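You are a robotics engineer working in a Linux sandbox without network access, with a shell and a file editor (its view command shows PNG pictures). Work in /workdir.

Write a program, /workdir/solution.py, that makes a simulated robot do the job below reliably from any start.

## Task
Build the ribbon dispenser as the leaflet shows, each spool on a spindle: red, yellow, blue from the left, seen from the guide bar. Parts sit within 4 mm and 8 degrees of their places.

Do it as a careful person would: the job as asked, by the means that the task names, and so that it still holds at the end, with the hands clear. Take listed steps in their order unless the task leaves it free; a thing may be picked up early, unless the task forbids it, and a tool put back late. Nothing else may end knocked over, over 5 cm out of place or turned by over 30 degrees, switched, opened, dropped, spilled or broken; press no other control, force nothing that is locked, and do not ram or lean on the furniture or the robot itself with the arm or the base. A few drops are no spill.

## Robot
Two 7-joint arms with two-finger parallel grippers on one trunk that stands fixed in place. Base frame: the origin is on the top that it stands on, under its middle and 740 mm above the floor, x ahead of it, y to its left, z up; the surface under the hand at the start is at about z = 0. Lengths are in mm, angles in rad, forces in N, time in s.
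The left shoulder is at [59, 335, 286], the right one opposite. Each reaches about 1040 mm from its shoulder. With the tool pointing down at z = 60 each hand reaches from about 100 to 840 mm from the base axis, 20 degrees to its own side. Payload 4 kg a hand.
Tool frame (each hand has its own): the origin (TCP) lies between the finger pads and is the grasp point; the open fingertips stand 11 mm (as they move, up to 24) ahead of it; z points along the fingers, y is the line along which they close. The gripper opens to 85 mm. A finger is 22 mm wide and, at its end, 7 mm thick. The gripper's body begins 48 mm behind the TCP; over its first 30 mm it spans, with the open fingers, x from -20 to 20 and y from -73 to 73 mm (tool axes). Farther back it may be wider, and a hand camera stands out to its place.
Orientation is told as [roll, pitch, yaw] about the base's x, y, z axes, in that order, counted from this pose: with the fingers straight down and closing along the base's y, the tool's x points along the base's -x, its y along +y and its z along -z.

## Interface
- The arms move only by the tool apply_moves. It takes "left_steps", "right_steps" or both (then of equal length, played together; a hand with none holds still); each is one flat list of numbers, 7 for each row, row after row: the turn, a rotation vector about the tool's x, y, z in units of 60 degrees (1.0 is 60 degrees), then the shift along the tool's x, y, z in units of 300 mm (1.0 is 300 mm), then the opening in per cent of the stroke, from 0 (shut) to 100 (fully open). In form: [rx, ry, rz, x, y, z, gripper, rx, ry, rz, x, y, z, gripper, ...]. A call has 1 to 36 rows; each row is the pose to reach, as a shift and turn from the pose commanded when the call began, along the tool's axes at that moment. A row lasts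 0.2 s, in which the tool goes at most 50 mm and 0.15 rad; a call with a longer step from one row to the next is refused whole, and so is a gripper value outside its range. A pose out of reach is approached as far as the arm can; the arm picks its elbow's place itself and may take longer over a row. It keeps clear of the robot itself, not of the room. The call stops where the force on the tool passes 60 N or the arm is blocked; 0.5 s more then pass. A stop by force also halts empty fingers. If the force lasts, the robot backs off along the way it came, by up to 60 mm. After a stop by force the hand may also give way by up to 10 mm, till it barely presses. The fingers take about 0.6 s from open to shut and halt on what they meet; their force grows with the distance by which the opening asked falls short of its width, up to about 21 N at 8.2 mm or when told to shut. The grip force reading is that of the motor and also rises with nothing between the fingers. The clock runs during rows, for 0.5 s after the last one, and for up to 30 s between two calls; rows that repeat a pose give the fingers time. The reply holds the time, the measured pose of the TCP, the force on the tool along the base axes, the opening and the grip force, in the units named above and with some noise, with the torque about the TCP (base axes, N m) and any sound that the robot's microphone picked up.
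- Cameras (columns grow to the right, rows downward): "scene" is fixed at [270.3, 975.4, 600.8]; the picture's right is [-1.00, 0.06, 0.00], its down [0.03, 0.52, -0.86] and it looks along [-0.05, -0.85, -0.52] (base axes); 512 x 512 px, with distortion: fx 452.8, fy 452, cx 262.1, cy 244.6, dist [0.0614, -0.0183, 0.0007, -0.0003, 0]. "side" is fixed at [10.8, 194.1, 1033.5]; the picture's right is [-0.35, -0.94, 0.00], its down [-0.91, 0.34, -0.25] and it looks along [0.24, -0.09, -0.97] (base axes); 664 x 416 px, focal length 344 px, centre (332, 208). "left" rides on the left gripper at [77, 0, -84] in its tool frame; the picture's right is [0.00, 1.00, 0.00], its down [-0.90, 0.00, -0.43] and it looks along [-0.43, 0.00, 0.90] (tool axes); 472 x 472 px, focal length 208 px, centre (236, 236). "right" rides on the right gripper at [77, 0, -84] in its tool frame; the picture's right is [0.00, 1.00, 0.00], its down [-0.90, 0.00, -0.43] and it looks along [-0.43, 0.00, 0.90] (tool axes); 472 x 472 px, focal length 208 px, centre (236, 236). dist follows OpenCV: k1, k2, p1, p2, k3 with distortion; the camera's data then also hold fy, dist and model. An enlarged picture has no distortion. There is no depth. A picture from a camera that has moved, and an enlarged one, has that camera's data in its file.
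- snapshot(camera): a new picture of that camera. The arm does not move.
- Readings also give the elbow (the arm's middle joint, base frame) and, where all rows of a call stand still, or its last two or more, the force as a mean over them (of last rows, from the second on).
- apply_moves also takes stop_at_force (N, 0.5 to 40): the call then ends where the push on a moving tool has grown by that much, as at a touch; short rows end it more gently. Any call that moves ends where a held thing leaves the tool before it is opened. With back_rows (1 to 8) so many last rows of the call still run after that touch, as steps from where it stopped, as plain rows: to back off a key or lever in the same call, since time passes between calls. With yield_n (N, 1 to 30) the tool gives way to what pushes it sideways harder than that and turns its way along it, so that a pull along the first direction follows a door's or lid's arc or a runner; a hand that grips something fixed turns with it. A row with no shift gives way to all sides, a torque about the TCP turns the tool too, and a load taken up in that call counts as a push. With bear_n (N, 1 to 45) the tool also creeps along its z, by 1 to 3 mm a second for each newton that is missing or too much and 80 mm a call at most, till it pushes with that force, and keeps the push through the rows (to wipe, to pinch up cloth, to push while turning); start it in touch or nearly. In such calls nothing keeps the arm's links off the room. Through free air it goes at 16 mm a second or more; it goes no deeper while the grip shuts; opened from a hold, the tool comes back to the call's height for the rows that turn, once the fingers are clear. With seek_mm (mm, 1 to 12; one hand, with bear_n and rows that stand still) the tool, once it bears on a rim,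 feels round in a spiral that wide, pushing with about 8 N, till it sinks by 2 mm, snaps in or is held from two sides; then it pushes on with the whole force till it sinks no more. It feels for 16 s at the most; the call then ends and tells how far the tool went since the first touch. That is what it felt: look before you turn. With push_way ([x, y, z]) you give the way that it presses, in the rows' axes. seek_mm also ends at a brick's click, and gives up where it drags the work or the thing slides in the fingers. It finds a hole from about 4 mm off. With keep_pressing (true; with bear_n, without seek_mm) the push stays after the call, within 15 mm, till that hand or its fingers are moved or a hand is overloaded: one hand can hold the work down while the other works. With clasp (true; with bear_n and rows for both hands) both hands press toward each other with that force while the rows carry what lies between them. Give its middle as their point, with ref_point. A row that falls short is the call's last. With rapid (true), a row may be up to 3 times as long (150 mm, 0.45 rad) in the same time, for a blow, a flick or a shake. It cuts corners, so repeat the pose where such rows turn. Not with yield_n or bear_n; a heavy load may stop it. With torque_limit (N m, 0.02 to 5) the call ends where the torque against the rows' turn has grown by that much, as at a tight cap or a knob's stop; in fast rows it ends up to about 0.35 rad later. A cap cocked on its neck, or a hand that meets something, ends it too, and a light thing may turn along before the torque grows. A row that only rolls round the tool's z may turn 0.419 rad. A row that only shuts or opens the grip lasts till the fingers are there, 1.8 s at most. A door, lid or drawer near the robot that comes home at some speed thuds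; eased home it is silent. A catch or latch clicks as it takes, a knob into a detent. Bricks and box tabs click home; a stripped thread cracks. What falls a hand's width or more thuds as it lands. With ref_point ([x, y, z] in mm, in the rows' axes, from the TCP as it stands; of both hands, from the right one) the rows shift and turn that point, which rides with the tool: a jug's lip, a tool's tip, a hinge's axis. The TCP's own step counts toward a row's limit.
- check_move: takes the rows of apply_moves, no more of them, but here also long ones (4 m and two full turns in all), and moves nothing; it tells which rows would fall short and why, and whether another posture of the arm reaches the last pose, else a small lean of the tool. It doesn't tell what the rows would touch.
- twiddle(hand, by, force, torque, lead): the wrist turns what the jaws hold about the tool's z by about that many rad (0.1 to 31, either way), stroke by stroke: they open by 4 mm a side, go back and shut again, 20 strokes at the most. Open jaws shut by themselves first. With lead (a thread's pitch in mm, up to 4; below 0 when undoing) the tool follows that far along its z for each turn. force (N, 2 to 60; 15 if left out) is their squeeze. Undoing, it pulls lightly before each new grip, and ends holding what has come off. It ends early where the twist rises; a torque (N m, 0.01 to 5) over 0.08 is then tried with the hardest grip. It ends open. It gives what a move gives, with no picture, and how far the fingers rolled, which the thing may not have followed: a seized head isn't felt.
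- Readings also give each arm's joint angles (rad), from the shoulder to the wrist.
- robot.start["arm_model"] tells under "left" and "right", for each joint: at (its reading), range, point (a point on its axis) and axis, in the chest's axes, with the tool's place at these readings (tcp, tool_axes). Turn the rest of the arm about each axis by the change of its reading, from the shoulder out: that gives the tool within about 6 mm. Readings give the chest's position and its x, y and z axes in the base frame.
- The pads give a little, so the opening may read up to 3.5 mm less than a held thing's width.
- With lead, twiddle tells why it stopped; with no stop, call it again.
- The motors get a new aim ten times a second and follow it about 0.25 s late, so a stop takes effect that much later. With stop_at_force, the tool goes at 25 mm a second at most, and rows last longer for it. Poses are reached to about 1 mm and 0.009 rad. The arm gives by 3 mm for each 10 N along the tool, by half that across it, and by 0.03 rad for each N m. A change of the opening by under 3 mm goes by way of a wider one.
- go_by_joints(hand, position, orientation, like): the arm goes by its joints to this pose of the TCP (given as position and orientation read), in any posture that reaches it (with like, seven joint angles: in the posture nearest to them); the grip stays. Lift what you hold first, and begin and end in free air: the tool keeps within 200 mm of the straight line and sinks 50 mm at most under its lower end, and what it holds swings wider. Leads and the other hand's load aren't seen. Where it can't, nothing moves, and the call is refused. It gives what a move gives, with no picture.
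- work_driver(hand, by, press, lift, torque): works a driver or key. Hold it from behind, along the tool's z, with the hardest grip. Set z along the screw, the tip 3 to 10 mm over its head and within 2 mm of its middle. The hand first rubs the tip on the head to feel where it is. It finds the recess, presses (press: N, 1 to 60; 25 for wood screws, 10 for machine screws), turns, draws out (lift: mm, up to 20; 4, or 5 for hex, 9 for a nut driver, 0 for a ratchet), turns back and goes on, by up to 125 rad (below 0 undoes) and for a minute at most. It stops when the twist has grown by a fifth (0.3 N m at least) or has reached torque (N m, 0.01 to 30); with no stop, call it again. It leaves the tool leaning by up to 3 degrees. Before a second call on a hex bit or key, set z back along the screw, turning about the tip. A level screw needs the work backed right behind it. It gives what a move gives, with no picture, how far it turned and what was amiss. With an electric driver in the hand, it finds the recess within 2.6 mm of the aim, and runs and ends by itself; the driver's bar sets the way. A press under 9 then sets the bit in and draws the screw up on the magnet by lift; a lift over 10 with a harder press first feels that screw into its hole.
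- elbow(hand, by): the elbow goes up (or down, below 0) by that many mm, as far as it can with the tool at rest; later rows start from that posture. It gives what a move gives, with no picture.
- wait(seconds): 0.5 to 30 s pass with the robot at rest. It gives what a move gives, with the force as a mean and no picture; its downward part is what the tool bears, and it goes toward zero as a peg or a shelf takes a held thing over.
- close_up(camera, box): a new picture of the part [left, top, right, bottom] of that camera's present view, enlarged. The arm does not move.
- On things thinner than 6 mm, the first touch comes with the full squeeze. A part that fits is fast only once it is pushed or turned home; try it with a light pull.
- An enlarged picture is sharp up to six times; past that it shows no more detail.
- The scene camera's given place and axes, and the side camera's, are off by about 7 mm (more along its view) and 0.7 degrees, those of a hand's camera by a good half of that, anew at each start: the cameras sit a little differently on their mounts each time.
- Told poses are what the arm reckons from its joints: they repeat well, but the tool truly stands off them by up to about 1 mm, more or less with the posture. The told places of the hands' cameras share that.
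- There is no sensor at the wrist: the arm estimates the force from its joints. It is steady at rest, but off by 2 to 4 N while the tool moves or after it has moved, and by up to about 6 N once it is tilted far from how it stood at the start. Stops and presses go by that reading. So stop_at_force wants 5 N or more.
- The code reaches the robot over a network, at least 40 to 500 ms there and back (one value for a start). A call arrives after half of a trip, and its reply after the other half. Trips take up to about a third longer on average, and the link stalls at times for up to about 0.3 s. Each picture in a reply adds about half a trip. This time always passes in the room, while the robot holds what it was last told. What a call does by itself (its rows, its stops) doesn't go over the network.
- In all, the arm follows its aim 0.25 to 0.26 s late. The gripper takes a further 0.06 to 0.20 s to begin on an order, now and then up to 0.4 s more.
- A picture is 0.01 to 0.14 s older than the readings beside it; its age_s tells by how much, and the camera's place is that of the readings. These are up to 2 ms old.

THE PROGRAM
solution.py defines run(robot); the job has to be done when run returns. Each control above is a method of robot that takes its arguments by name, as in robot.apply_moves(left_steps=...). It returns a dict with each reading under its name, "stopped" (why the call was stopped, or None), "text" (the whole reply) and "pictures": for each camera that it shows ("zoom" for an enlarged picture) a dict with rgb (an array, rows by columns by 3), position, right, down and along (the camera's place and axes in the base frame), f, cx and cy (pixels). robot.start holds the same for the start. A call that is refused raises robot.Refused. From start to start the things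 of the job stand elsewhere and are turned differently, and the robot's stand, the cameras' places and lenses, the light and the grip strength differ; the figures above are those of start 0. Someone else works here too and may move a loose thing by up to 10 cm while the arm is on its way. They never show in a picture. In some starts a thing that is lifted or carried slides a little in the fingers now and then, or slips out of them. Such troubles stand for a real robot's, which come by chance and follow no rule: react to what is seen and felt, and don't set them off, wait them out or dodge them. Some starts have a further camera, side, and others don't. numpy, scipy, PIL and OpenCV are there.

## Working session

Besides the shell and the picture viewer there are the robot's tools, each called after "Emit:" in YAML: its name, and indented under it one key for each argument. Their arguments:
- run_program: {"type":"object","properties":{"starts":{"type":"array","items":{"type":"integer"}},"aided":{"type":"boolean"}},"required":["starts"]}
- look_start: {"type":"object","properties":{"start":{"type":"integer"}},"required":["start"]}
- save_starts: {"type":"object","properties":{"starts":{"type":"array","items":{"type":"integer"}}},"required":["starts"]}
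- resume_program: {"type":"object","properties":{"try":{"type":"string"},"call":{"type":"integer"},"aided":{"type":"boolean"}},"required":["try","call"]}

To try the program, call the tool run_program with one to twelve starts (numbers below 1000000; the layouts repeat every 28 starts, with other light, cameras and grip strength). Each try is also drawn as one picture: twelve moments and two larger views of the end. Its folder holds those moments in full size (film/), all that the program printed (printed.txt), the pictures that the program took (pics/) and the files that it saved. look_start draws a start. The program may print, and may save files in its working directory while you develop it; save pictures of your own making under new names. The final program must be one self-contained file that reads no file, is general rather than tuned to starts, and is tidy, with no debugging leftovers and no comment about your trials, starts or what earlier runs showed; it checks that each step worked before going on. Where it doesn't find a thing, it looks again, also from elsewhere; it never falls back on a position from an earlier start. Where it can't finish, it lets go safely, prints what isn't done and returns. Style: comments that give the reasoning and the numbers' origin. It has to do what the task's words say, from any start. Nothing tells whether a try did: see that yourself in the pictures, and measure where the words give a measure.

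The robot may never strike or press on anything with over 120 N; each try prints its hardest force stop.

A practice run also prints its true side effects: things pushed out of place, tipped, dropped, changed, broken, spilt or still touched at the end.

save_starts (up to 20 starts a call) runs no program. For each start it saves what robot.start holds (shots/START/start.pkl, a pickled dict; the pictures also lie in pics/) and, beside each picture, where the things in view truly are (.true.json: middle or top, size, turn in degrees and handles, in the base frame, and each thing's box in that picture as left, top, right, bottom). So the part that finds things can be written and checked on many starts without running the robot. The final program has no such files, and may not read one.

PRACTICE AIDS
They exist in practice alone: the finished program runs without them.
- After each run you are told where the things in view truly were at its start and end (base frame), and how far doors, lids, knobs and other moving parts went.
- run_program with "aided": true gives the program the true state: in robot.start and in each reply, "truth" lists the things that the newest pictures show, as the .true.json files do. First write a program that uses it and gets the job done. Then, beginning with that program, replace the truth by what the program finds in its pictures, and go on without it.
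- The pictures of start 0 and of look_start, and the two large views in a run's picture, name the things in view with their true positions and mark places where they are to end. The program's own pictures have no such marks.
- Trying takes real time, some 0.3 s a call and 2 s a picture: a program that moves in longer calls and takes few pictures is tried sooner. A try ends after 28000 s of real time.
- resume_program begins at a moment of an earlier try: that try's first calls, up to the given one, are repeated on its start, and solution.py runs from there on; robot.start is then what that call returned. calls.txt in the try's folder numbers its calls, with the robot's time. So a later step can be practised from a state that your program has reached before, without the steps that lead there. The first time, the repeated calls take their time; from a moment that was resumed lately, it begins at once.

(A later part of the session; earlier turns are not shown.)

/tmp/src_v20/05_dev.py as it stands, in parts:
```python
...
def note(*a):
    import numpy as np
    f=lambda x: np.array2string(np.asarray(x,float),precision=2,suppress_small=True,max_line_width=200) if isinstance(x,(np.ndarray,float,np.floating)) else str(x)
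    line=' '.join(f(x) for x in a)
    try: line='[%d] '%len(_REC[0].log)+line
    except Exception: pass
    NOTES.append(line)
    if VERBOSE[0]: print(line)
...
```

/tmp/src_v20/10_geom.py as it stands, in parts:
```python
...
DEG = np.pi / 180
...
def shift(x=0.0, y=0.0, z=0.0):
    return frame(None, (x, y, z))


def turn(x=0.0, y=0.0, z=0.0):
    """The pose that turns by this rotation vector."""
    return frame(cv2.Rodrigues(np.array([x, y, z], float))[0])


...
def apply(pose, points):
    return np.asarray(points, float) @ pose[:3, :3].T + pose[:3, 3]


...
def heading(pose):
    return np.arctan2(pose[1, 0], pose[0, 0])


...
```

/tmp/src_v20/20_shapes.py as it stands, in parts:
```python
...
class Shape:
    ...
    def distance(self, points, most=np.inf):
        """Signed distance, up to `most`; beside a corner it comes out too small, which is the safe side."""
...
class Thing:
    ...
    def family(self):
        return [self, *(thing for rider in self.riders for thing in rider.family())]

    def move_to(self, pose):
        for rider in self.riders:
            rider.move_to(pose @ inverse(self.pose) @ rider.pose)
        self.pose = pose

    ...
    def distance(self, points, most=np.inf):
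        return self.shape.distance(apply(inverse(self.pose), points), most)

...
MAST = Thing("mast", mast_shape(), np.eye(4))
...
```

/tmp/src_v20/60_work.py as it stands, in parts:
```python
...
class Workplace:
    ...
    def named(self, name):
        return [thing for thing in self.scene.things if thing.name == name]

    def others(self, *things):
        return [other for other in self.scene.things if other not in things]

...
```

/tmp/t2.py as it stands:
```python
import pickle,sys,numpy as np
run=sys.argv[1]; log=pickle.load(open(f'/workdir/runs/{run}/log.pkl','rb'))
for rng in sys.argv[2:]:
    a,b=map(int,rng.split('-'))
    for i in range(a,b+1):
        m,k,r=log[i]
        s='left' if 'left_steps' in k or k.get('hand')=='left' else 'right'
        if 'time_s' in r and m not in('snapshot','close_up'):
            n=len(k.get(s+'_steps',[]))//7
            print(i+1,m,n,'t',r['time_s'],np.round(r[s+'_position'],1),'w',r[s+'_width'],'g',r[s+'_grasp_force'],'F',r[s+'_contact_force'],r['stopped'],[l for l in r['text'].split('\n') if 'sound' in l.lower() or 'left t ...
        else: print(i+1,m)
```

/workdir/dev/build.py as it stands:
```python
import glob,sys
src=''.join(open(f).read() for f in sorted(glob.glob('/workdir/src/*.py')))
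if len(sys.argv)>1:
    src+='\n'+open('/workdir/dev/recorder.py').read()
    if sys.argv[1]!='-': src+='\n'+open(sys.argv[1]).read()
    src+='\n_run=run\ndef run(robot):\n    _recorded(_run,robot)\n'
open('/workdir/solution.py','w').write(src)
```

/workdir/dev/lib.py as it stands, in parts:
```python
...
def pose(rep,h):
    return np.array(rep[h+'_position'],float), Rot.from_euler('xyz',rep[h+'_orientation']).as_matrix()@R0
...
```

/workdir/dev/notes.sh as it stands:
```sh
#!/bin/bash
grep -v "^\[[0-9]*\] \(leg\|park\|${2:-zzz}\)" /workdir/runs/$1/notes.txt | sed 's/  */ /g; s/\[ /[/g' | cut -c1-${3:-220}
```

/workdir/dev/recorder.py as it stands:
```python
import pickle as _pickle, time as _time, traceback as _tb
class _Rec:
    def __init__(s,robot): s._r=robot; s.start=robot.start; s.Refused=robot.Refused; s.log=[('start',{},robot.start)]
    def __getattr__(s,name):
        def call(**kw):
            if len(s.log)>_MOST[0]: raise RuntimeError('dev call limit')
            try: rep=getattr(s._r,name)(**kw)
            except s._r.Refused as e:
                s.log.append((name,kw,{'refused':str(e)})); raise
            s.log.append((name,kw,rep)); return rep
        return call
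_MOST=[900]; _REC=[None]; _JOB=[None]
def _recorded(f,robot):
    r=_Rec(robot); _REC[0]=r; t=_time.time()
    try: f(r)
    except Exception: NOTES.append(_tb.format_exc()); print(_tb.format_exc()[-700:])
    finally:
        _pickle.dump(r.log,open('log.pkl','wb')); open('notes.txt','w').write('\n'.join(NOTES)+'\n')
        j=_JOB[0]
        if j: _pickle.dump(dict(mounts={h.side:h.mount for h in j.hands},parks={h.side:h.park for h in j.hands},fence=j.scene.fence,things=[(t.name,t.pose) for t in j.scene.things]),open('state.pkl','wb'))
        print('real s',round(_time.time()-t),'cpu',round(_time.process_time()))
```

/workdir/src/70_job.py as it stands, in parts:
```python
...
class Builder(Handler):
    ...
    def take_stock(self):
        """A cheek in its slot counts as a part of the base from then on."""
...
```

```bash
cd /workdir && sed -n 90,250p src/30_view.py; cat src/35_find.py
```

```text
    def grain(self):
        """The slope that the picture's grain alone gives."""
        return float(np.median(np.linalg.norm(np.diff(self.smooth[::4], axis=1), axis=2)))


def lookup(image, pixels):
    """The image's values at fractional pixels of any array shape."""
    flat = pixels.reshape(-1, 2).astype(np.float32)
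    padded = np.resize(flat, (len(flat) // 1024 + 1, 1024, 2))
    values = cv2.remap(image, padded, None, cv2.INTER_LINEAR, borderMode=cv2.BORDER_REPLICATE)
    return values.reshape(-1, *image.shape[2:])[:len(flat)].reshape(pixels.shape[:-1] + image.shape[2:])


class Traces:
    """A shape's visible edge points in one view, with the picture's slope across each of them."""

    STEP = 0.5      # pixels between the samples across an edge

    def __init__(self, view, shape, pose, others, reach, spacing=4.0):
        middle = apply(pose, shape.middle)
        scale = view.scale(middle)
        eye = apply(inverse(pose), view.eye)
        local, along = shape.edge_points(eye, max(spacing / scale, shape.radius / 60))
        points = apply(pose, local)
        pixels, keep = view.open_at(points)
        tangent = view.project(apply(pose, local + 0.1 * along)) - pixels
        keep &= np.linalg.norm(tangent, axis=1) > 0.025 * scale     # not seen end-on
        keep[keep] = ~shape.hides(local[keep], eye)
        for other in others:
            if keep.any():
                keep[keep] = ~other.hides(points[keep], view.eye)
        self.view, self.local, self.pixels = view, local[keep], pixels[keep]
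        tangent = unit(tangent[keep])
        self.normal = tangent[:, ::-1] * (1, -1)
        self.offsets = np.arange(-np.ceil(reach) - 1, np.ceil(reach) + 1.1, self.STEP)
        across = self.pixels[:, None] + self.offsets[:, None] * self.normal[:, None]
        profile = sum(lookup(view.smooth, across + k * tangent[:, None]) for k in (-1.5, 0, 1.5)) / 3
        self.slope = np.linalg.norm(profile[:, 2:] - profile[:, :-2], axis=2)
        self.offsets = self.offsets[1:-1]
        self.faint = 0.7 + 1.3 * view.grain
        # Two edges within 3 pixels blur into one line that lies on neither.
        self.lone = np.ones(len(self.local), bool)
        a, b = cKDTree(self.pixels).query_pairs(spacing, output_type="ndarray").T
        gap = np.abs(((self.pixels[a] - self.pixels[b]) * self.normal[a]).sum(1))
        crowded = (gap > 0.6) & (gap < 3)
        self.lone[a[crowded]] = self.lone[b[crowded]] = False

    def rates(self, pose):
        """Pixels across the edge for each unit of the six parts of a twist of the pose."""
        view, points = self.view, apply(pose, self.local)
        ray = (view.project(points) - view.centre) / view.f
        pull = np.c_[self.normal, -(self.normal * ray).sum(1)] * (view.f / view.depth(points))[:, None]
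        pull = pull @ view.camera[:3, :3].T
        return np.c_[pull, np.cross(points - pose[:3, 3], pull)]

    def moved(self, pose):
        """How far across its edge each point lies at another pose, in pixels."""
        return ((self.view.project(apply(pose, self.local)) - self.pixels) * self.normal).sum(1)

    def peaks(self):
        """Where the slope peaks, to a fraction of a pixel, and how clearly (0 to 1)."""
        left, mid, right = self.slope[:, :-2], self.slope[:, 1:-1], self.slope[:, 2:]
        is_peak = (mid >= left) & (mid > right) & (mid > self.faint)
        # A sharpened picture has faint echoes beside each strong edge.
        is_peak &= mid > 0.3 * maximum_filter1d(mid, 13, axis=1)
        place = self.offsets[1:-1] + self.STEP / 2 * (left - right) / np.minimum(left - 2 * mid + right, -1e-6)
        return place, is_peak * np.minimum(mid / (4 * self.faint), 1.0)

    def misses(self, pose, tolerance):
        """For each point the way to the likeliest edge in the picture, and that edge's weight."""
        place, clarity = self.peaks
        miss = place - self.moved(pose)[:, None]
        weight = clarity * np.maximum(1 - (miss / tolerance) ** 2, 0) ** 2
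        rows, best = np.arange(len(miss)), weight.argmax(1)
        return miss[rows, best], weight[rows, best]


Fit = collections.namedtuple("Fit", "pose support count variance")


def best_nudge(traces, pose, freedom, steps=9):
    """Try a grid over the twists (rows of `freedom`); the one that lays most points on edges wins."""
    grid = np.array(list(itertools.product(np.linspace(-1, 1, steps), repeat=len(freedom))))
    twists, score = grid @ freedom, -0.02 * (grid ** 2).sum(1)
    count = sum(len(trace.local) for trace in traces)
    for trace in traces:
        rates = trace.rates(pose)
        blur = np.abs(rates @ freedom.T).mean() / (steps - 1) / trace.STEP
        _, clarity = trace.peaks
        near = gaussian_filter1d(clarity, 1.5 + blur, axis=1) * (1.5 + blur) * 2.5
        index = ((twists @ rates.T - trace.offsets[1]) / trace.STEP).round().astype(int)
        index = np.clip(index, 0, near.shape[1] - 1)
        score += np.minimum(near, 1)[np.arange(len(rates)), index].sum(1) / count
    return nudged(pose, twists[score.argmax()])


def fit_edges(shape, pose, views, doubt, others=(), search=None):
    """Fit the pose to the pictures' edges.

    doubt: how far the pose may be off, as the standard deviations of the six parts of a twist, or
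    as six twists in rows. search: up to four twists over which a grid is tried first.
    The fit's support is the share of the visible edge points that lie on an edge in the pictures,
    its variance the covariance of the twist by which it may still be off.
    """
    doubt = np.diag(doubt) if np.ndim(doubt) == 1 else doubt
    stiffness = np.linalg.inv(doubt.T @ doubt)
    start = pose

    def traces_at(reach_mm, least_pixels, spacing=4.0):
        middle = apply(pose, shape.middle)
        found = [Traces(view, shape, pose, others, reach_mm * view.scale(middle) + least_pixels, spacing)
                 for view in views if view.depth(middle) > 40]
        return [trace for trace in found if len(trace.local) > 3]

    if search is not None:
        for share in (1.0, 0.35):
            freedom = np.array(search) * share
            reach = np.linalg.norm(freedom[:, :3].sum(0)) + shape.radius * np.linalg.norm(freedom[:, 3:])
            traces = traces_at(reach, 3, 6.0)
            if traces:
                pose = best_nudge(traces, pose, freedom, 11 if len(freedom) < 4 else 7)
    for tolerance_mm, least_pixels in ((1.2, 2.5), (0.5, 2.0), (0.1, 1.5)):
        traces = traces_at(tolerance_mm, least_pixels + 1)
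        if not traces:
            return Fit(start, 0.0, 0, doubt.T @ doubt)
        for _ in range(4):
            # A line's points share their errors, so each counts as if it were off by a pixel.
            normal, pull = stiffness.copy(), stiffness @ twist_between(pose, start)
            for trace in traces:
                tolerance = tolerance_mm * trace.view.scale(pose[:3, 3]) + least_pixels
                miss, weight = trace.misses(pose, tolerance)
                weight = weight * np.where(trace.lone, 1.0, 0.15)
                rates = trace.rates(pose)
                normal += rates.T @ (rates * weight[:, None])
                pull += rates.T @ (weight * miss)
            pose = nudged(pose, np.linalg.solve(normal, pull))
    on_edge = np.concatenate([trace.misses(pose, 2.0)[1] > 0.15 for trace in traces])
    return Fit(pose, on_edge.mean(), len(on_edge), np.linalg.inv(normal))


def merit(fit):
    """The support of a few edge points says little."""
    return fit.support * fit.count / (fit.count + 20)


def fit_closely(shape, pose, views, doubt, others, search):
    """As fit_edges, but also from the pose as it is, and from beside the result.

    The search may take one edge of a cap or a flange for the other, a few mm along the part.
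    """
    fits = [fit_edges(shape, pose, views, doubt, others, twists) for twists in (search, None)]
    best = max(fits, key=merit)
    beside = max((fit_edges(shape, best.pose @ shift(x), views, doubt, others) for x in (-6, -3, 3, 6)), key=merit)
    return beside if merit(beside) > merit(best) + 0.02 else best


# ----------------------------------------------------------------------------------------------
# Finding things: sort the pixels by colour, let all pictures vote on which places in space hold
# that colour, slide the shape over the votes, and let its edges confirm the best places.
# ----------------------------------------------------------------------------------------------

# Warmth (log red over blue) and greenness, counted from the table's colour in the same picture,
# which takes the camera's colour cast out. Paler tones are what blur makes of a narrow ribbon.
HUES = [("table", 0.0, 0.0), ("white", 0.27, -0.01), ("walnut", 0.57, -0.09), ("beech", 0.58, 0.0),
        ("brass", 0.85, 0.11), ("yellow", 1.1, 0.22), ("red", 1.1, -0.47), ("red", 0.8, -0.3),
        ("blue", -0.4, -0.01)]
ALIKE = {"brass": ("brass", "yellow", "beech"), "yellow": ("yellow", "brass"), "steel": ("white",),
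         "print": [name for name, _, _ in HUES[1:]]}
CELL = 4.0
TABLE = ((-160.0, -760.0), (800.0, 760.0))      # as far as the hands reach
ROOM = ((-300.0, -1000.0), (1100.0, 1000.0))    # where the leaflet may stand
UNFENCED = np.array([[0.0, 0.0, -1e4]])         # a fence is lines (a, b, c); inside, a x + b y + c < 0
LEAST_MERIT = 0.9       # of votes (1.5 at best) and edges (1 at best) together


@functools.lru_cache(maxsize=32)
def hue_names(view):
    """For each pixel of a whole view, the name of the nearest of the HUES."""
    blurred = cv2.GaussianBlur(view.rgb.astype(np.float32), (0, 0), 0.7)
    red, green, blue = np.log(blurred + 4).transpose(2, 0, 1)
    warmth, greenness = red - blue - 0.2 * green, green - (red + blue) / 2      # shade is bluer
    # The table is the coldest of the large surfaces.
    table = ~view.blocked & (warmth < np.percentile(warmth[~view.blocked], 12) + 0.06)
    warmth, greenness = warmth - np.median(warmth[table]), greenness - np.median(greenness[table])
    nearest = np.argmin([(warmth - w) ** 2 + (3 * (greenness - g)) ** 2 for _, w, g in HUES], axis=0)
    return np.array([name for name, _, _ in HUES])[nearest]


def hues_of(tint):
    return set(ALIKE.get(tint, [tint]))


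def votes(view, wanted, known):
    """Two pictures: each pixel's vote for or against the wanted hues, and the weight of its voice.

    A known thing may stand before what is sought, so its pixels speak only softly against it,
    and not at all where they have the same colour.
    """
    names = hue_names(view)
    like, table = np.isin(names, list(wanted)), names == "table"
    covered = view.cover(known, 1) & ~table
    voice = np.where(covered & ~like, 0.2, 1.0) * ~view.blocked
    voice[view.cover(known, 2, lambda tint: hues_of(tint) & wanted) & ~table] = 0
    warm = ~(table | like | view.blocked)
    if "white" in wanted:       # as is the blur between the cold table and anything warm
        voice[like & (cv2.dilate(warm.astype(np.uint8), np.ones((5, 5), np.uint8)) > 0)] = 0
    voice[[0, -1]] = voice[:, [0, -1]] = 0
    return np.dstack([voice * (1.0 * like - (table | (covered & ~like))), voice]).astype(np.float32)


class Poll:
    """What the pictures think of points in space: from -1 (empty) to 1 (of the colour)."""

    def __init__(self, views, colour, known):
        self.ballots = [(view, votes(view, hues_of(colour), known)) for view in views]

    def __call__(self, points):
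        # A near view, which shows more detail, has the louder voice.
        tally = sum(lookup(ballot, view.project(points)) * np.minimum(
            view.f / np.linalg.norm(points - view.eye, axis=-1, keepdims=True), 1.0) ** 2
            for view, ballot in self.ballots)
        return (tally[..., 0] / (tally[..., 1] + 0.05)).astype(np.float32)


def layers(shape, stance):
    """Heights at which a shape that rests in this stance is compared with the votes."""
    heights = apply(stance, shape.corners)[:, 2]
    low, high = heights.min(), min(heights.max(), 130.0)
    count = 2 if high - low < 25 else 4
    return low + (high - low) * (np.arange(count) + 0.5) / count


def stencil(shape, stance, height, cell):
    """The shape's cut at this height counts for, a halo round the cut counts against."""
    reach = int(shape.radius * 1.1 / cell) + 5
    steps = np.arange(-reach, reach + 1) * cell
    points = np.stack(np.meshgrid(steps, steps, [height]), -1)[:, :, 0]
    distance = shape.distance(apply(inverse(stance), points))
    inside, halo = distance < 0.5, (distance > 1.5 * cell) & (distance < 3.6 * cell)
    return (inside / max(inside.sum(), 1) - 0.5 * halo / halo.sum()).astype(np.float32)


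def distinct(shape, entries, tolerance, most):
    """The first so many (score, pose) entries that do not look like an earlier one."""
    kept = []
    for score, pose in entries:
        if len(kept) < most and not any(looks_alike(shape, pose, other, tolerance) for _, other in kept):
            kept.append((score, pose))
    return kept


def likely_poses(shape, stance, poll, fence):
    """(score, pose) for the best places and headings of the shape in this stance; 1.5 is perfect."""
    cell, area = (2.5 * CELL, ROOM) if shape is LEAFLET else (CELL, TABLE)
    xs, ys = (np.arange(low, high, cell) for low, high in zip(*area))
    headings = np.arange(0, 360, 360 / np.clip(round(shape.radius / cell / 2) * 8, 24, 72))
    scores = np.zeros((len(headings), len(ys), len(xs)), np.float32)
    heights = layers(shape, stance)
    for height in heights:
        opinion = poll(np.stack(np.meshgrid(xs, ys, [height]), -1)[:, :, 0])
        pattern = stencil(shape, stance, height, cell)
        middle = (len(pattern) // 2,) * 2
        for score, degrees in zip(scores, headings):
            turned = cv2.warpAffine(pattern, cv2.getRotationMatrix2D(middle, -degrees, 1), pattern.shape)
            score += cv2.filter2D(opinion, -1, turned, borderType=cv2.BORDER_CONSTANT) / len(heights)
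    peaks = np.argwhere((scores == maximum_filter(scores, (5, 7, 7), mode="wrap")) & (scores > 0.3))
    found = [(scores[k, j, i], on_table(xs[i], ys[j], headings[k] * DEG) @ stance) for k, j, i in peaks
             if (fence @ (xs[i], ys[j], 1)).max() < -15]       # the table's edge looks like a thin part
    found = distinct(shape, sorted(found, key=lambda entry: -entry[0]), 6, 5)
    if shape is LEAFLET:        # it faces the robot; the votes hardly tell how far back it stands
        found = [entry for entry in found if entry[1][:2, 1] @ entry[1][:2, 3] > 0][:2]
        return [(score, pose @ shift(y=back) @ turn(z=yaw)) for score, pose in found
                for back in (0, 20, 40, 60) for yaw in (-0.04, 0.04)]
    if found and shape in SPOOLS.values():      # a blob of ribbon hardly tells which way it faces
        score, pose = found[0]
        return found[:2] + [(score, pose @ turn(*stance[2, :3] * k * np.pi / 8)) for k in range(1, 8)]
    return found


def slide_twists(reach, angle):
    """Twists along the table and about the vertical, for the grid search of fit_edges."""
    return [(reach, 0, 0, 0, 0, 0), (0, reach, 0, 0, 0, 0), (0, 0, 0, 0, 0, angle)]


def find(shape, stances, views, known, seeds=(), fence=UNFENCED):
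    """Fits of the shape on the table or at the seeds, the likeliest first."""
    poll = Poll(views, shape.colour, known)
    likely = [entry for stance in stances for entry in likely_poses(shape.core, stance, poll, fence)]
    likely += [(poll(apply(pose, shape.core.filling)).mean() + 0.5, pose) for pose in seeds]
    reach, found = 7.0 + shape.radius / 20, []
    for score, pose in likely:
        fit = fit_edges(shape, pose, views, (reach, reach, 0.5, 0.005, 0.005, 0.15), known,
                        slide_twists(reach, min(0.25, 1.3 * reach / shape.radius)))
        # The support of a few edge points says little.
        found.append((score + fit.support * fit.count / (fit.count + shape.radius / 3), fit))
        note_find(score, fit)
    return [fit for merit, fit in sorted(found, key=lambda entry: -entry[0]) if merit > LEAST_MERIT]


def sum_within(row_sums, pixels):
    """For each set of pixels, the picture's sum over their convex outline, by Green's theorem."""
    angle = np.arange(16) * np.pi / 8
    rim = np.take_along_axis(pixels, (pixels @ [np.cos(angle), np.sin(angle)]).argmax(1)[..., None], 1)
    sides = np.roll(rim, -1, 1) - rim
    samples = rim[:, :, None] + sides[:, :, None] * np.linspace(0.06, 0.94, 8)[:, None]
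    return (lookup(row_sums, samples).mean(2) * sides[..., 1]).sum(1)


def leaning_poses(shape, point, views, known, count=60, brood=30):
    """Poses near the point, turned anyhow, whose outlines cover most of the shape's colour.

    The best of many random poses are improved side by side, in ever smaller random steps.
    """
    row_sums = [np.cumsum(votes(view, hues_of(shape.colour), known)[..., 0], axis=1) for view in views]
    outline = shape.pieces[0] if shape is BAR else shape.corners[ConvexHull(shape.corners).vertices]
    random = np.random.default_rng(len(known) + round(abs(point[0]) * 100))

    def rated(rotations, middles):
        corners = (outline - shape.middle) @ rotations.transpose(0, 2, 1)
        middles[:, 2] = np.maximum(middles[:, 2], -corners[..., 2].min(1))      # not through the table
        return sum(sum_within(sums, view.project(corners + middles[:, None]))
                   for view, sums in zip(views, row_sums))

    size = 2 * count * brood
    rotations = Rotation.from_quat(random.normal(size=(size, 4))).as_matrix()
    middles = np.c_[random.normal(point[:2], 10, (size, 2)), random.uniform(0, 100, size)]
    best = np.argsort(-rated(rotations, middles))[:count]
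    for spread in np.geomspace(1, 0.1, 12):
        steps = random.normal(size=(count * brood, 6)) * (5, 5, 12, 0.25, 0.25, 0.25) * spread
        steps[::brood] = 0
        parents = np.repeat(best, brood)
        rotations = Rotation.from_rotvec(steps[:, 3:]).as_matrix() @ rotations[parents]
        middles = middles[parents] + steps[:, :3]
        scores = rated(rotations, middles)
        best = scores.reshape(count, brood).argmax(1) + np.arange(count) * brood
    found = [(scores[k], frame(rotations[k], middles[k]) @ shift(*-shape.middle)) for k in best[np.argsort(-scores[best])]]
    return [pose for _, pose in distinct(shape, found, 3, 20)]
```

```bash
cd /workdir && cat > dev/chaos2.py <<'EOF'
# practice only: shift what the program believes, as if someone had moved the thing
import time as _t
_rng=np.random.default_rng(int(_t.time()*1000)%2**31); _N=[0]
_act=Builder.act
def _a(self):
    _N[0]+=1
    if _N[0] in _WHEN and not self.missing:
        self.take_stock()
        names=['base','base','spool rest','spindle rest']
        ts=self.named(names[_rng.integers(4)])
        for _ in range(200 if ts else 0):
            t=ts[0]; a=_rng.uniform(0,6.28); d=_rng.uniform(30,100)
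            p=shift(d*np.cos(a),d*np.sin(a))@t.pose@turn(z=_rng.normal(0,0.25))
            pts=apply(p,t.shape.filling)
            if all(u.distance(pts).min()>5 for u in self.others(*t.family())+[MAST]) and min(np.hypot(pts[:,0]-59,abs(pts[:,1])-335))>70:
                note('CHAOS',t.name,t.pose[:2,3],p[:2,3],(heading(p)-heading(t.pose))/DEG); t.move_to(p); break
    return _act(self)
_WHEN=set(_rng.integers(1,24,3).tolist())
Builder.act=_a
_MOST[0]=1300
EOF
pkill -STOP -f kin3.py; python3 dev/build.py dev/chaos2.py
```

```text
(no output)
```

Emit:
run_program:
  starts: [0,9,15,22,23,24]

```text
start 0: the program ran to its end; ended at 805 s after 418 calls; force stops 0; side effects: none; picture: runs/024_start0/film.png
truly, at the start (base frame, mm): dispenser base middle [359.0, 312.0, 11.0], turned -42.0 degrees; dispenser cheek middle [216.0, 195.0, 37.0], turned -146.0 degrees; dispenser cheek middle [123.0, 62.0, 37.0], turned 58.0 degrees; dispenser cheek middle [87.0, 186.0, 37.0], turned -104.0 degrees; dispenser cheek middle [84.0, -106.0, 37.0], turned -103.0 degrees; spool spindle middle [235.0, -71.0, 20.0], turned 135.0 degrees; red ribbon spool middle [525.0, 353.0, 38.0], turned 132.0 degrees; spool spindle middle [266.0, -102.0, 20.0], turned -44.0 degrees; yellow ribbon spool middle [584.0, 288.0, 38.0], turned 132.0 degrees; spool spindle middle [299.0, -134.0, 20.0], turned 136.0 degrees; blue ribbon spool middle [465.0, 417.0, 38.0], turned 132.0 degrees; guide bar middle [356.0, 78.0, 10.0], turned 74.0 degrees; leaflet middle [556.0, 25.0, 133.0], turned -131.0 degrees; spindle rest middle [267.0, -102.0, 10.0], turned -135.0 degrees; spool rest middle [523.0, 354.0, 8.0], turned -138.0 degrees
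truly, at the end (base frame, mm): dispenser base middle [359.0, 312.0, 11.0], turned -42.0 degrees; dispenser cheek middle [413.0, 263.0, 47.0], turned 138.0 degrees; dispenser cheek middle [377.0, 296.0, 47.0], turned 138.0 degrees; dispenser cheek middle [306.0, 361.0, 47.0], turned 138.0 degrees; dispenser cheek middle [341.0, 328.0, 47.0], turned 138.0 degrees; spool spindle middle [315.0, 335.0, 68.0], turned -133.0 degrees; red ribbon spool middle [386.0, 271.0, 67.0], turned 48.0 degrees; spool spindle middle [351.0, 302.0, 68.0], turned 48.0 degrees; yellow ribbon spool middle [350.0, 303.0, 67.0], turned 48.0 degrees; spool spindle middle [386.0, 271.0, 68.0], turned -132.0 degrees; blue ribbon spool middle [315.0, 335.0, 67.0], turned 47.0 degrees; guide bar middle [380.0, 334.0, 52.0], turned 138.0 degrees; spool rest middle [523.0, 354.0, 8.0], turned -138.0 degrees; leaflet middle [556.0, 25.0, 133.0], turned -131.0 degrees
Trouble: the base is not where it should be.
Trouble: the base is not where it should be.
Trouble: the cheek does not go into its place.
Trouble: the cheek has slid in the fingers.
The dispenser is built.
real s 855 cpu 87

start 9: the program ran to its end; ended at 824 s after 370 calls; force stops 0; side effects: none; picture: runs/024_start9/film.png
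truly, at the start (base frame, mm): dispenser base middle [231.0, 242.0, 11.0], turned 42.0 degrees; dispenser cheek middle [198.0, 6.0, 37.0], turned -79.0 degrees; dispenser cheek middle [306.0, 17.0, 37.0], turned 73.0 degrees; dispenser cheek middle [281.0, -98.0, 37.0], turned -91.0 degrees; dispenser cheek middle [165.0, -93.0, 37.0], turned -106.0 degrees; spool spindle middle [327.0, -44.0, 20.0], turned -175.0 degrees; red ribbon spool middle [289.0, 406.0, 38.0], turned -180.0 degrees; spool spindle middle [370.0, -40.0, 20.0], turned 7.0 degrees; yellow ribbon spool middle [377.0, 406.0, 38.0], turned -180.0 degrees; spool spindle middle [416.0, -35.0, 20.0], turned -173.0 degrees; blue ribbon spool middle [201.0, 405.0, 38.0], turned -180.0 degrees; guide bar middle [430.0, 123.0, 10.0], turned 94.0 degrees; spindle rest middle [371.0, -40.0, 10.0], turned -84.0 degrees; leaflet middle [577.0, 265.0, 133.0], turned -88.0 degrees; spool rest middle [287.0, 406.0, 8.0], turned -90.0 degrees; ribbon carton middle [610.0, 650.0, 40.0], turned -87.0 degrees
truly, at the end (base frame, mm): dispenser base middle [231.0, 242.0, 11.0], turned 42.0 degrees; dispenser cheek middle [249.0, 258.0, 47.0], turned -138.0 degrees; dispenser cheek middle [284.0, 290.0, 47.0], turned -138.0 degrees; dispenser cheek middle [213.0, 226.0, 47.0], turned -138.0 degrees; dispenser cheek middle [177.0, 194.0, 47.0], turned -138.0 degrees; spool spindle middle [417.0, -35.0, 20.0], turned -175.0 degrees; red ribbon spool middle [274.0, 264.0, 67.0], turned 132.0 degrees; spool spindle middle [238.0, 233.0, 68.0], turned 132.0 degrees; yellow ribbon spool middle [238.0, 232.0, 67.0], turned 132.0 degrees; spool spindle middle [275.0, 265.0, 68.0], turned 132.0 degrees; blue ribbon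 spool middle [201.0, 405.0, 38.0], turned -180.0 degrees; guide bar middle [430.0, 123.0, 10.0], turned 94.0 degrees; spindle rest middle [372.0, -40.0, 10.0], turned -85.0 degrees; bow carton middle [610.0, -230.0, 55.0], turned -98.0 degrees; leaflet middle [577.0, 265.0, 133.0], turned -88.0 degrees
Trouble: the base is not where it should be.
Trouble: the blue spool is not where it should be.
Not finished, as the base is nowhere to be seen; not in place: the red spool, the yellow spool, the blue spool, the bar.
real s 872 cpu 102

start 15: the program ran to its end; ended at 954 s after 431 calls; force stops 0; side effects: none; picture: runs/024_start15/film.png
truly, at the start (base frame, mm): dispenser base middle [303.0, 215.0, 11.0], turned -43.0 degrees; dispenser cheek middle [95.0, 165.0, 37.0], turned -161.0 degrees; dispenser cheek middle [69.0, 77.0, 37.0], turned 35.0 degrees; dispenser cheek middle [156.0, 51.0, 37.0], turned -145.0 degrees; dispenser cheek middle [172.0, -64.0, 37.0], turned -153.0 degrees; spool spindle middle [246.0, 14.0, 20.0], turned 107.0 degrees; red ribbon spool middle [498.0, 382.0, 38.0], turned 152.0 degrees; spool spindle middle [259.0, -28.0, 20.0], turned -71.0 degrees; yellow ribbon spool middle [576.0, 340.0, 38.0], turned 152.0 degrees; spool spindle middle [273.0, -72.0, 20.0], turned 109.0 degrees; blue ribbon spool middle [421.0, 423.0, 38.0], turned 152.0 degrees; guide bar middle [521.0, 181.0, 10.0], turned 41.0 degrees; leaflet middle [535.0, -75.0, 133.0], turned -131.0 degrees; spindle rest middle [260.0, -28.0, 10.0], turned -162.0 degrees; spool rest middle [496.0, 383.0, 8.0], turned -118.0 degrees
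truly, at the end (base frame, mm): dispenser base middle [303.0, 215.0, 11.0], turned -43.0 degrees; dispenser cheek middle [250.0, 264.0, 47.0], turned -43.0 degrees; dispenser cheek middle [285.0, 231.0, 47.0], turned -43.0 degrees; dispenser cheek middle [355.0, 166.0, 47.0], turned -43.0 degrees; dispenser cheek middle [320.0, 199.0, 47.0], turned -43.0 degrees; spool spindle middle [275.0, 256.0, 68.0], turned -133.0 degrees; red ribbon spool middle [275.0, 256.0, 67.0], turned -133.0 degrees; spool spindle middle [311.0, 224.0, 68.0], turned -133.0 degrees; yellow ribbon spool middle [311.0, 224.0, 67.0], turned -133.0 degrees; spool spindle middle [346.0, 191.0, 68.0], turned -133.0 degrees; blue ribbon spool middle [346.0, 191.0, 67.0], turned -133.0 degrees; guide bar middle [282.0, 193.0, 52.0], turned 137.0 degrees; spindle rest middle [260.0, -27.0, 10.0], turned -163.0 degrees; spool rest middle [497.0, 382.0, 8.0], turned -118.0 degrees; leaflet middle [535.0, -75.0, 133.0], turned -131.0 degrees
Trouble: the base is not where it should be.
Trouble: the red spool is not where it should be.
Trouble: the bar has slid in the fingers.
The dispenser is built.
real s 930 cpu 96

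start 22: the program ran to its end; ended at 731 s after 376 calls; force stops 0; side effects: none; picture: runs/024_start22/film.png
truly, at the start (base frame, mm): dispenser base middle [414.0, 57.0, 11.0], turned 16.0 degrees; dispenser cheek middle [160.0, 82.0, 37.0], turned -177.0 degrees; dispenser cheek middle [227.0, 102.0, 37.0], turned -4.0 degrees; dispenser cheek middle [130.0, 186.0, 37.0], turned 145.0 degrees; dispenser cheek middle [41.0, 118.0, 37.0], turned 156.0 degrees; spool spindle middle [263.0, -14.0, 20.0], turned 85.0 degrees; red ribbon spool middle [603.0, -8.0, 38.0], turned 91.0 degrees; spool spindle middle [260.0, -58.0, 20.0], turned -94.0 degrees; yellow ribbon spool middle [605.0, -96.0, 38.0], turned 91.0 degrees; spool spindle middle [256.0, -104.0, 20.0], turned 86.0 degrees; blue ribbon spool middle [601.0, 80.0, 38.0], turned 91.0 degrees; guide bar middle [458.0, -117.0, 10.0], turned -171.0 degrees; leaflet middle [400.0, -302.0, 133.0], turned -171.0 degrees; spindle rest middle [260.0, -58.0, 10.0], turned 175.0 degrees; spool rest middle [603.0, -5.0, 8.0], turned -179.0 degrees
truly, at the end (base frame, mm): dispenser base middle [414.0, 58.0, 11.0], turned 16.0 degrees; dispenser cheek middle [390.0, 52.0, 47.0], turned 16.0 degrees; dispenser cheek middle [344.0, 38.0, 47.0], turned 16.0 degrees; dispenser cheek middle [437.0, 64.0, 47.0], turned 16.0 degrees; dispenser cheek middle [483.0, 77.0, 47.0], turned 16.0 degrees; spool spindle middle [456.0, 82.0, 68.0], turned -75.0 degrees; red ribbon spool middle [364.0, 57.0, 67.0], turned -74.0 degrees; spool spindle middle [364.0, 57.0, 68.0], turned 106.0 degrees; yellow ribbon spool middle [410.0, 70.0, 67.0], turned 106.0 degrees; spool spindle middle [410.0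, 70.0, 68.0], turned 106.0 degrees; blue ribbon spool middle [457.0, 83.0, 67.0], turned 105.0 degrees; guide bar middle [422.0, 28.0, 52.0], turned 16.0 degrees; spindle rest middle [259.0, -59.0, 10.0], turned 175.0 degrees; spool rest middle [603.0, -6.0, 8.0], turned -179.0 degrees; leaflet middle [400.0, -302.0, 133.0], turned -171.0 degrees
Trouble: the base is not where it should be.
Trouble: the spindle is not where it should be.
The dispenser is built.
real s 773 cpu 78

start 23: the program ran to its end; ended at 1131 s after 421 calls; force stops 0; side effects: none; picture: runs/024_start23/film.png
truly, at the start (base frame, mm): dispenser base middle [305.0, 221.0, 11.0], turned 47.0 degrees; dispenser cheek middle [191.0, 130.0, 37.0], turned -159.0 degrees; dispenser cheek middle [39.0, 129.0, 37.0], turned 42.0 degrees; dispenser cheek middle [115.0, -45.0, 37.0], turned -161.0 degrees; dispenser cheek middle [70.0, -99.0, 37.0], turned -101.0 degrees; spool spindle middle [228.0, 7.0, 20.0], turned 123.0 degrees; red ribbon spool middle [397.0, 392.0, 38.0], turned 152.0 degrees; spool spindle middle [252.0, -30.0, 20.0], turned -56.0 degrees; yellow ribbon spool middle [475.0, 350.0, 38.0], turned 152.0 degrees; spool spindle middle [277.0, -68.0, 20.0], turned 124.0 degrees; blue ribbon spool middle [320.0, 433.0, 38.0], turned 152.0 degrees; guide bar middle [468.0, 186.0, 10.0], turned 47.0 degrees; leaflet middle [561.0, -40.0, 133.0], turned -130.0 degrees; spindle rest middle [252.0, -30.0, 10.0], turned -147.0 degrees; spool rest middle [395.0, 393.0, 8.0], turned -118.0 degrees
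truly, at the end (base frame, mm): dispenser base middle [305.0, 221.0, 11.0], turned 47.0 degrees; dispenser cheek middle [354.0, 274.0, 47.0], turned -133.0 degrees; dispenser cheek middle [321.0, 239.0, 47.0], turned -133.0 degrees; dispenser cheek middle [289.0, 203.0, 47.0], turned -133.0 degrees; dispenser cheek middle [256.0, 168.0, 47.0], turned -133.0 degrees; spool spindle middle [329.0, -5.0, 6.0], turned 1.0 degrees; red ribbon spool middle [346.0, 247.0, 67.0], turned 137.0 degrees; spool spindle middle [314.0, 213.0, 68.0], turned -43.0 degrees; yellow ribbon spool middle [314.0, 212.0, 67.0], turned -43.0 degrees; spool spindle middle [347.0, 248.0, 68.0], turned 137.0 degrees; blue ribbon spool middle [330.0, -52.0, 28.0], turned 1.0 degrees; guide bar middle [468.0, 186.0, 10.0], turned 47.0 degrees; spindle rest middle [251.0, -29.0, 10.0], turned -147.0 degrees; leaflet middle [561.0, -40.0, 133.0], turned -130.0 degrees; bow carton middle [269.0, -382.0, 55.0], turned -143.0 degrees; spool rest middle [396.0, 392.0, 8.0], turned -118.0 degrees
Trouble: the spindle is not where it should be.
Trouble: the blue spool is not where it should be.
Not finished, as the blue spool is nowhere to be seen; not in place: the blue spool, the bar.
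real s 1253 cpu 218

start 24: the program ran to its end; ended at 753 s after 393 calls; force stops 0; side effects: none; picture: runs/024_start24/film.png
truly, at the start (base frame, mm): dispenser base middle [218.0, 96.0, 11.0], turned 89.0 degrees; dispenser cheek middle [140.0, -133.0, 37.0], turned -71.0 degrees; dispenser cheek middle [251.0, -98.0, 37.0], turned 74.0 degrees; dispenser cheek middle [372.0, -273.0, 37.0], turned -104.0 degrees; dispenser cheek middle [121.0, -210.0, 37.0], turned -51.0 degrees; spool spindle middle [352.0, -212.0, 20.0], turned -153.0 degrees; red ribbon spool middle [344.0, 315.0, 38.0], turned -174.0 degrees; spool spindle middle [391.0, -192.0, 20.0], turned 29.0 degrees; yellow ribbon spool middle [432.0, 325.0, 38.0], turned -174.0 degrees; spool spindle middle [432.0, -171.0, 20.0], turned -152.0 degrees; blue ribbon spool middle [257.0, 306.0, 38.0], turned -174.0 degrees; guide bar middle [396.0, 157.0, 10.0], turned 2.0 degrees; spindle rest middle [391.0, -192.0, 10.0], turned -63.0 degrees; spool rest middle [342.0, 315.0, 8.0], turned -84.0 degrees; leaflet middle [611.0, 53.0, 133.0], turned -92.0 degrees; bow carton middle [660.0, -380.0, 55.0], turned -98.0 degrees
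truly, at the end (base frame, mm): dispenser base middle [218.0, 96.0, 11.0], turned 89.0 degrees; dispenser cheek middle [219.0, 120.0, 47.0], turned 89.0 degrees; dispenser cheek middle [220.0, 169.0, 47.0], turned 89.0 degrees; dispenser cheek middle [217.0, 24.0, 47.0], turned 89.0 degrees; dispenser cheek middle [218.0, 72.0, 47.0], turned 89.0 degrees; spool spindle middle [207.0, 144.0, 68.0], turned 178.0 degrees; red ribbon spool middle [206.0, 49.0, 67.0], turned 180.0 degrees; spool spindle middle [206.0, 49.0, 68.0], turned 180.0 degrees; yellow ribbon spool middle [206.0, 97.0, 67.0], turned -1.0 degrees; spool spindle middle [206.0, 97.0, 68.0], turned -1.0 degrees; blue ribbon spool middle [207.0, 144.0, 67.0], turned 178.0 degrees; guide bar middle [249.0, 96.0, 52.0], turned -91.0 degrees; spool rest middle [342.0, 315.0, 8.0], turned -84.0 degrees; spindle rest middle [392.0, -191.0, 10.0], turned -63.0 degrees; leaflet middle [611.0, 53.0, 133.0], turned -92.0 degrees
Trouble: the spindle is not where it should be.
Trouble: the base is not where it should be.
The dispenser is built.
real s 802 cpu 82
```

```bash
cd /workdir && pkill -CONT -f kin3.py; for r in runs/024_*; do echo == $r; grep -E 'CHAOS|TROUBLE|END|verify (base|sp[a-z]* rest)|Error' $r/notes.txt | sed 's/  */ /g' | cut -c1-130; done
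```

```text
== runs/024_start0
[45] CHAOS base [358.96 311.49] [358.64 347.07] 7.71
[49] TROUBLE the base is not where it should be
[65] verify base 0.96 1814 [358.76 311.6 0.57] [-0.15 -0.06 0.61 1.1 -0.1 0.04]
[102] CHAOS base [358.74 312.01] [370.82 357.99] -11.86
[117] TROUBLE the base is not where it should be
[133] verify base 0.85 2196 [358.95 311.81 -0.06] [-0.1 0.45 0.13 0.2 -0.45 -3.55]
[144] TROUBLE the cheek does not go into its place
[156] TROUBLE the cheek has slid in the fingers
== runs/024_start15
[85] CHAOS base [303.35 214.75] [233.32 222.53] 25.17
[89] TROUBLE the base is not where it should be
[105] verify base 0.96 1888 [301.47 214.7 0.14] [ 0.55 0.27 -0.05 0.11 1.29 -0.83]
[114] verify base 0.96 1887 [301.27 214.62 0.03] [-0.19 -0.09 -0.11 0.86 1.37 -0.68]
[184] CHAOS spool rest [495.73 381.38] [537.37 349.35] 17.4
[213] TROUBLE the red spool is not where it should be
[229] verify spool rest 0.78 2037 [495.61 382.15 -0.24] [ 0.32 -0.06 -0.17 -0.04 0.64 1.18]
[407] TROUBLE the bar has slid in the fingers
== runs/024_start22
[67] CHAOS base [413.37 57.5 ] [389. 77.04] 26.25
[71] TROUBLE the base is not where it should be
[87] verify base 0.96 1826 [413.37 57.53 -0.03] [-0.07 -0.1 0.16 0.84 -2.06 0.63]
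[244] CHAOS spindle rest [258.81 -57.84] [285.35 -38.11] -339.62
[262] TROUBLE the spindle is not where it should be
[279] verify spindle rest 0.88 1889 [259.42 -59.03 -0.79] [ 0.24 0.09 -0.63 -1.58 1.4 -0.71]
[319] CHAOS spindle rest [259.42 -59.03] [265.81 7.61] -348.09
== runs/024_start23
[217] CHAOS spindle rest [252.76 -29.87] [247.49 66.35] -11.45
[227] CHAOS spindle rest [247.49 66.35] [218.32 95.49] 21.11
[245] TROUBLE the spindle is not where it should be
[262] verify spindle rest 0.83 1902 [251.72 -28.8 -0.36] [-0.51 -0.31 -0.14 0.46 2.28 0.01]
[271] verify spindle rest 0.89 1904 [251.79 -28.93 -0.09] [ 0.07 -0.13 0.27 -1.52 0.71 1.45]
[302] TROUBLE the blue spool is not where it should be
[413] END the blue spool is nowhere to be seen
== runs/024_start24
[37] CHAOS spindle rest [ 392.03 -192.32] [ 344.64 -171.37] -17.06
[132] CHAOS base [219.02 94.88] [184.93 69.42] 14.74
[135] TROUBLE the spindle is not where it should be
[152] verify spindle rest 0.83 1855 [ 392. -192.27 -1.15] [-0.24 0.11 -1.25 -1.12 -0.14 -1.69]
[161] verify spindle rest 0.82 1869 [ 392.14 -192.64 -0.66] [ 0.14 -0.36 0.49 -0.3 -1.2 0.03]
[218] TROUBLE the base is not where it should be
[234] verify base 0.88 3017 [219.42 95.27 0.11] [ 0.05 0.24 0.3 -0.77 -0.98 1.81]
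== runs/024_start9
[115] CHAOS base [230.73 242.33] [196.2 236.9] -18.43
[119] TROUBLE the base is not where it should be
[135] verify base 0.96 2320 [230.61 242.41 -0.29] [-0.14 0.25 -0.52 0.59 -1.09 0.89]
[262] CHAOS base [231.18 242.02] [225.21 152.3 ] 1.46
[271] CHAOS spool rest [287.33 405.78] [336.02 399.4 ] 5.81
[275] TROUBLE the blue spool is not where it should be
[291] verify base 0.55 2832 [231.35 241.7 0.02] [-0.1 -0.09 0.2 -2.35 -0.08 0.15]
[300] verify base 0.16 2723 [224.67 153.26 0.23] [-0.53 0.96 0.23 0.52 -1.24 12.79]
[341] verify base 0.14 2827 [ 647.55 -253.64 -0.13] [ 1.57 1.59 -0.16 0.68 -0.38 -6.06]
[361] END the base is nowhere to be seen
```

```bash
cd /workdir && bash dev/notes.sh 024_start23 'review\|load free' 230 | awk -F'[][]' '$2>=217 && $2<=345' | cut -c1-200
```

```text
[217] CHAOS spindle rest [252.76 -29.87] [247.49 66.35] -11.45
[217] take yellow spool left 0.01 0.09 0.
[220] measure yellow spool 0.97 1029 [-0.04 0.71 -0.03 -0.64 0.34 -0.63]
[222] measure yellow spool 0.96 1010 [-0.03 -0.29 -0. 0.37 -0.19 -0.31]
[223] stick 0.96 97 -0.89 [0.57, 0.96, 0.96, 0.44, 0.33, 0.25, 0.24, 0.3, 0.39]
[225] width 55.3 [0.08 -0.03 -0.21 -0. -0. 0. ]
[227] CHAOS spindle rest [247.49 66.35] [218.32 95.49] 21.11
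[230] load yellow spool 0.95 637 [0.63 0.25 -0.06 0.42 1.84 -1.76]
[231] measure base 0.92 933 [-0.05 -0.04 0.01 1.42 -1.17 2.33]
[233] load yellow spool 0.95 639 [-0. 0.01 -0.01 0.01 -0.04 -0.08]
[234] measure base 0.92 781 [-0.14 -0.04 -0.23 -0.37 0.03 -0.25]
[235] stick 0.98 105 -0.8 [0.44, 0.98, 0.98, 0.46, 0.42, 0.38, 0.37, 0.46, 0.32]
[237] lower stopped in row 11 (left hand): the force on the tool changed by as much as was asked; the commanded pose now lies on the row's line, as far along as the tool got [-0.09 0.37 -0.42] [-1.7 -
[242] measure base 0.92 1298 [-0.01 0.28 0.32 -1.61 0.62 -1.84]
[242] seated yellow spool 0.82 345 [-0.03 -0.19 0.03 2.94 -2.71 1.6 ]
[242] take spindle left 0.75 6. 0.
[245] measure spindle 0.19 232 [-3.01 -4.57 0.06 -0.08 0.08 22.42]
[245] TROUBLE the spindle is not where it should be
[253] locate spindle rest [((1.19, 0.93, 471), [252.0, -28.0, -0.0]), ((-0.45, 0.24, 488), [217.0, 92.0, -0.0])]
[262] verify spindle rest 0.83 1902 [251.72 -28.8 -0.36] [-0.51 -0.31 -0.14 0.46 2.28 0.01]
[271] verify spindle rest 0.89 1904 [251.79 -28.93 -0.09] [0.07 -0.13 0.27 -1.52 0.71 1.45]
[271] locate spindle [((1.04, 0.9, 291), [228.0, 7.0, 20.0]), ((0.92, 0.72, 205), [223.0, 2.0, 22.0]), ((0.99, 0.64, 226), [240.0, 19.0, 21.0]), ((0.79, 0.74, 200), [226.0, 5.0, 6.0])]
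[280] verify spindle 0.76 512 [226.77 9.83 18.99] [-1.35 3.06 -1.07 0.64 -0.98 -15.16]
[280] anyhow [0.49 0.59 0.72 0.59 0.56 0.59 0.55 0.56] 508
[280] verify free 0.72 514 [226.84 9.88 18.85] [0.01 -0.5 -0.86]
[280] take spindle left 0.6 0.11 0.5
[283] measure spindle 0.8 239 [-0.31 -0.56 0.45 0.09 -0.14 0.63]
[285] measure spindle 0.87 308 [-0.41 0.29 1.27 0.98 -1.49 -0.4 ]
[287] width 11.9 [0.26 0.11 -0.47 -0. 0. 0. ]
[292] load spindle 0.83 233 [-0.33 -0.32 2.48 -0.06 8.56 -7.8 ]
[293] measure blue spool 0.87 670 [0.24 -0.23 0.18 -4.28 2.26 7.39]
[295] measure blue spool 0.91 466 [-0.12 -0.2 -0.09 0.25 -0.13 0.21]
[298] measure blue spool 0.9 662 [-0.59 0. 0.64 15.12 -7.87 5.5 ]
[298] thread 30.05 0.27 [30.04 -0.37 -0.96] [-1.26 -0.04 -0.24]
[300] measure blue spool 0.89 664 [-0.17 0.03 0.77 39.19 -20.25 2.61]
[300] thread 20.71 0.33 [20.61 -0.65 -2.16] [-1.12 -1.49 0.73]
[302] measure blue spool 0.6 688 [-2.73 -6.75 -0.81 -14.7 7.54 1.64]
[302] TROUBLE the blue spool is not where it should be
[310] locate blue spool [((0.53, 0.59, 269), [345.0, 444.0, 28.0]), ((0.53, 0.51, 382), [362.0, 460.0, 28.0]), ((0.53, 0.49, 283), [346.0, 450.0, 28.0]), ((0.53, 0.47, 249), [354.0, 463.0, 28.0])]
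[319] verify blue spool 0.16 1379 [342.43 442.32 27.9 ] [-2.68 -1.6 -0.11 0.16 -0.05 154.65]
[319] anyhow [0.16 0.18 0.15 0.16 0.16 0.14 0.18 0.17] 1753
[319] verify free 0.18 1735 [336.97 442.07 128.97] [-0.79 0.52 0.33]
[328] verify blue spool 0.18 1476 [357.43 461.58 27.9 ] [-4.24 1.58 -0.07 0.45 0.74 75.79]
[328] anyhow [0.19 0.18 0.16 0.15 0.17 0.14 0.14 0.16] 1487
[328] verify free 0.19 1487 [361.6 477.37 130.32] [0.73 0.64 0.24]
[337] verify blue spool 0.15 1347 [348.24 451.96 28.39] [2.58 2.27 0.4 -0.77 0.62 60.29]
[337] anyhow [0.17 0.18 0.16 0.17 0.17 0.15 0.15 0.15] 1744
[337] verify free 0.18 1713 [331.7 444.51 123.09] [-0.91 0.1 -0.39]
```

```bash
cd /workdir && cat /tmp/show.py; python3 /tmp/t2.py 024_start23 284-305
```

```text
exec(open('/workdir/dev/env.py').read())
import sys
ims=[]
for a in sys.argv[1:]:
    run,idx=a.split(':'); idx=list(map(int,idx.split(',')))
    log=load_log(run); H,views=replay(log)
    for v in views:
        if v.index+1 in idx and v.side in H:
            im=cv2.resize(np.ascontiguousarray(v.rgb[:,:,::-1]),(500,500),interpolation=cv2.INTER_CUBIC); cv2.putText(im,f'{run} {v.index+1}',(5,18),0,0.55,(0,255,255),1); ims.append(im)
while len(ims)%3 and len(ims)>3: ims.append(np.zeros_like(ims[0]))
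cv2.imwrite('/tmp/v.png',np.vstack([np.hstack(ims[k:k+3]) for k in range(0,len(ims),3)]))
285 close_up
286 apply_moves 1 t 650.4 [247.9  24.   35.1] w 23.4 g 0.0 F [0.2, -1.7, 1.7] None []
287 apply_moves 2 t 652.0 [248.   24.   35.3] w 11.9 g 23.9 F [-0.1, -1.7, 1.8] None []
288 apply_moves 2 t 653.2 [248.1  24.4  55.4] w 11.9 g 23.5 F [-1.3, -0.8, -0.1] None []
289 apply_moves 5 t 655.1 [248.3  23.9 151.8] w 11.9 g 23.4 F [-1.8, -3.0, -0.3] None []
290 go_by_joints 0 t 660.0 [352.2 495.1 149.7] w 11.9 g 24.3 F [-1.6, -2.7, 1.2] None []
291 apply_moves 3 t 661.5 [352.5 494.8 149.7] w 11.9 g 24.0 F [-1.9, -2.0, 0.7] None []
292 close_up
293 close_up
294 apply_moves 7 t 668.1 [352.3 494.6  55.2] w 11.5 g 24.3 F [-0.2, -2.4, 1.4] None []
295 close_up
296 apply_moves 2 t 670.1 [349.9 490.9  54.7] w 11.5 g 23.6 F [-2.0, -0.7, 0.9] None []
297 apply_moves 6 t 672.1 [345.1 482.6  55. ] w 11.5 g 23.8 F [-1.3, -0.5, -0.2] None []
298 close_up
299 apply_moves 6 t 674.9 [340.8 474.2  55.4] w 11.5 g 23.8 F [-1.1, -1.6, 1.1] None []
300 close_up
301 apply_moves 5 t 677.5 [337.7 466.7  54.4] w 11.5 g 23.7 F [-2.0, -1.5, 0.5] None []
302 close_up
303 apply_moves 2 t 679.5 [352.  494.5  54.9] w 11.5 g 23.6 F [-2.9, -2.2, 1.1] None []
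304 apply_moves 5 t 681.4 [351.9 495.  150.5] w 11.5 g 23.8 F [-0.8, -1.9, -0.6] None []
305 go_by_joints 0 t 683.8 [318.8 433.2 259.8] w 11.5 g 22.9 F [-1.2, 1.3, 0.5] None []
306 snapshot
```

```bash
cd /workdir && python3 /tmp/show.py 024_start23:285,292,295,298,302,306
```

```text
(no output)
```

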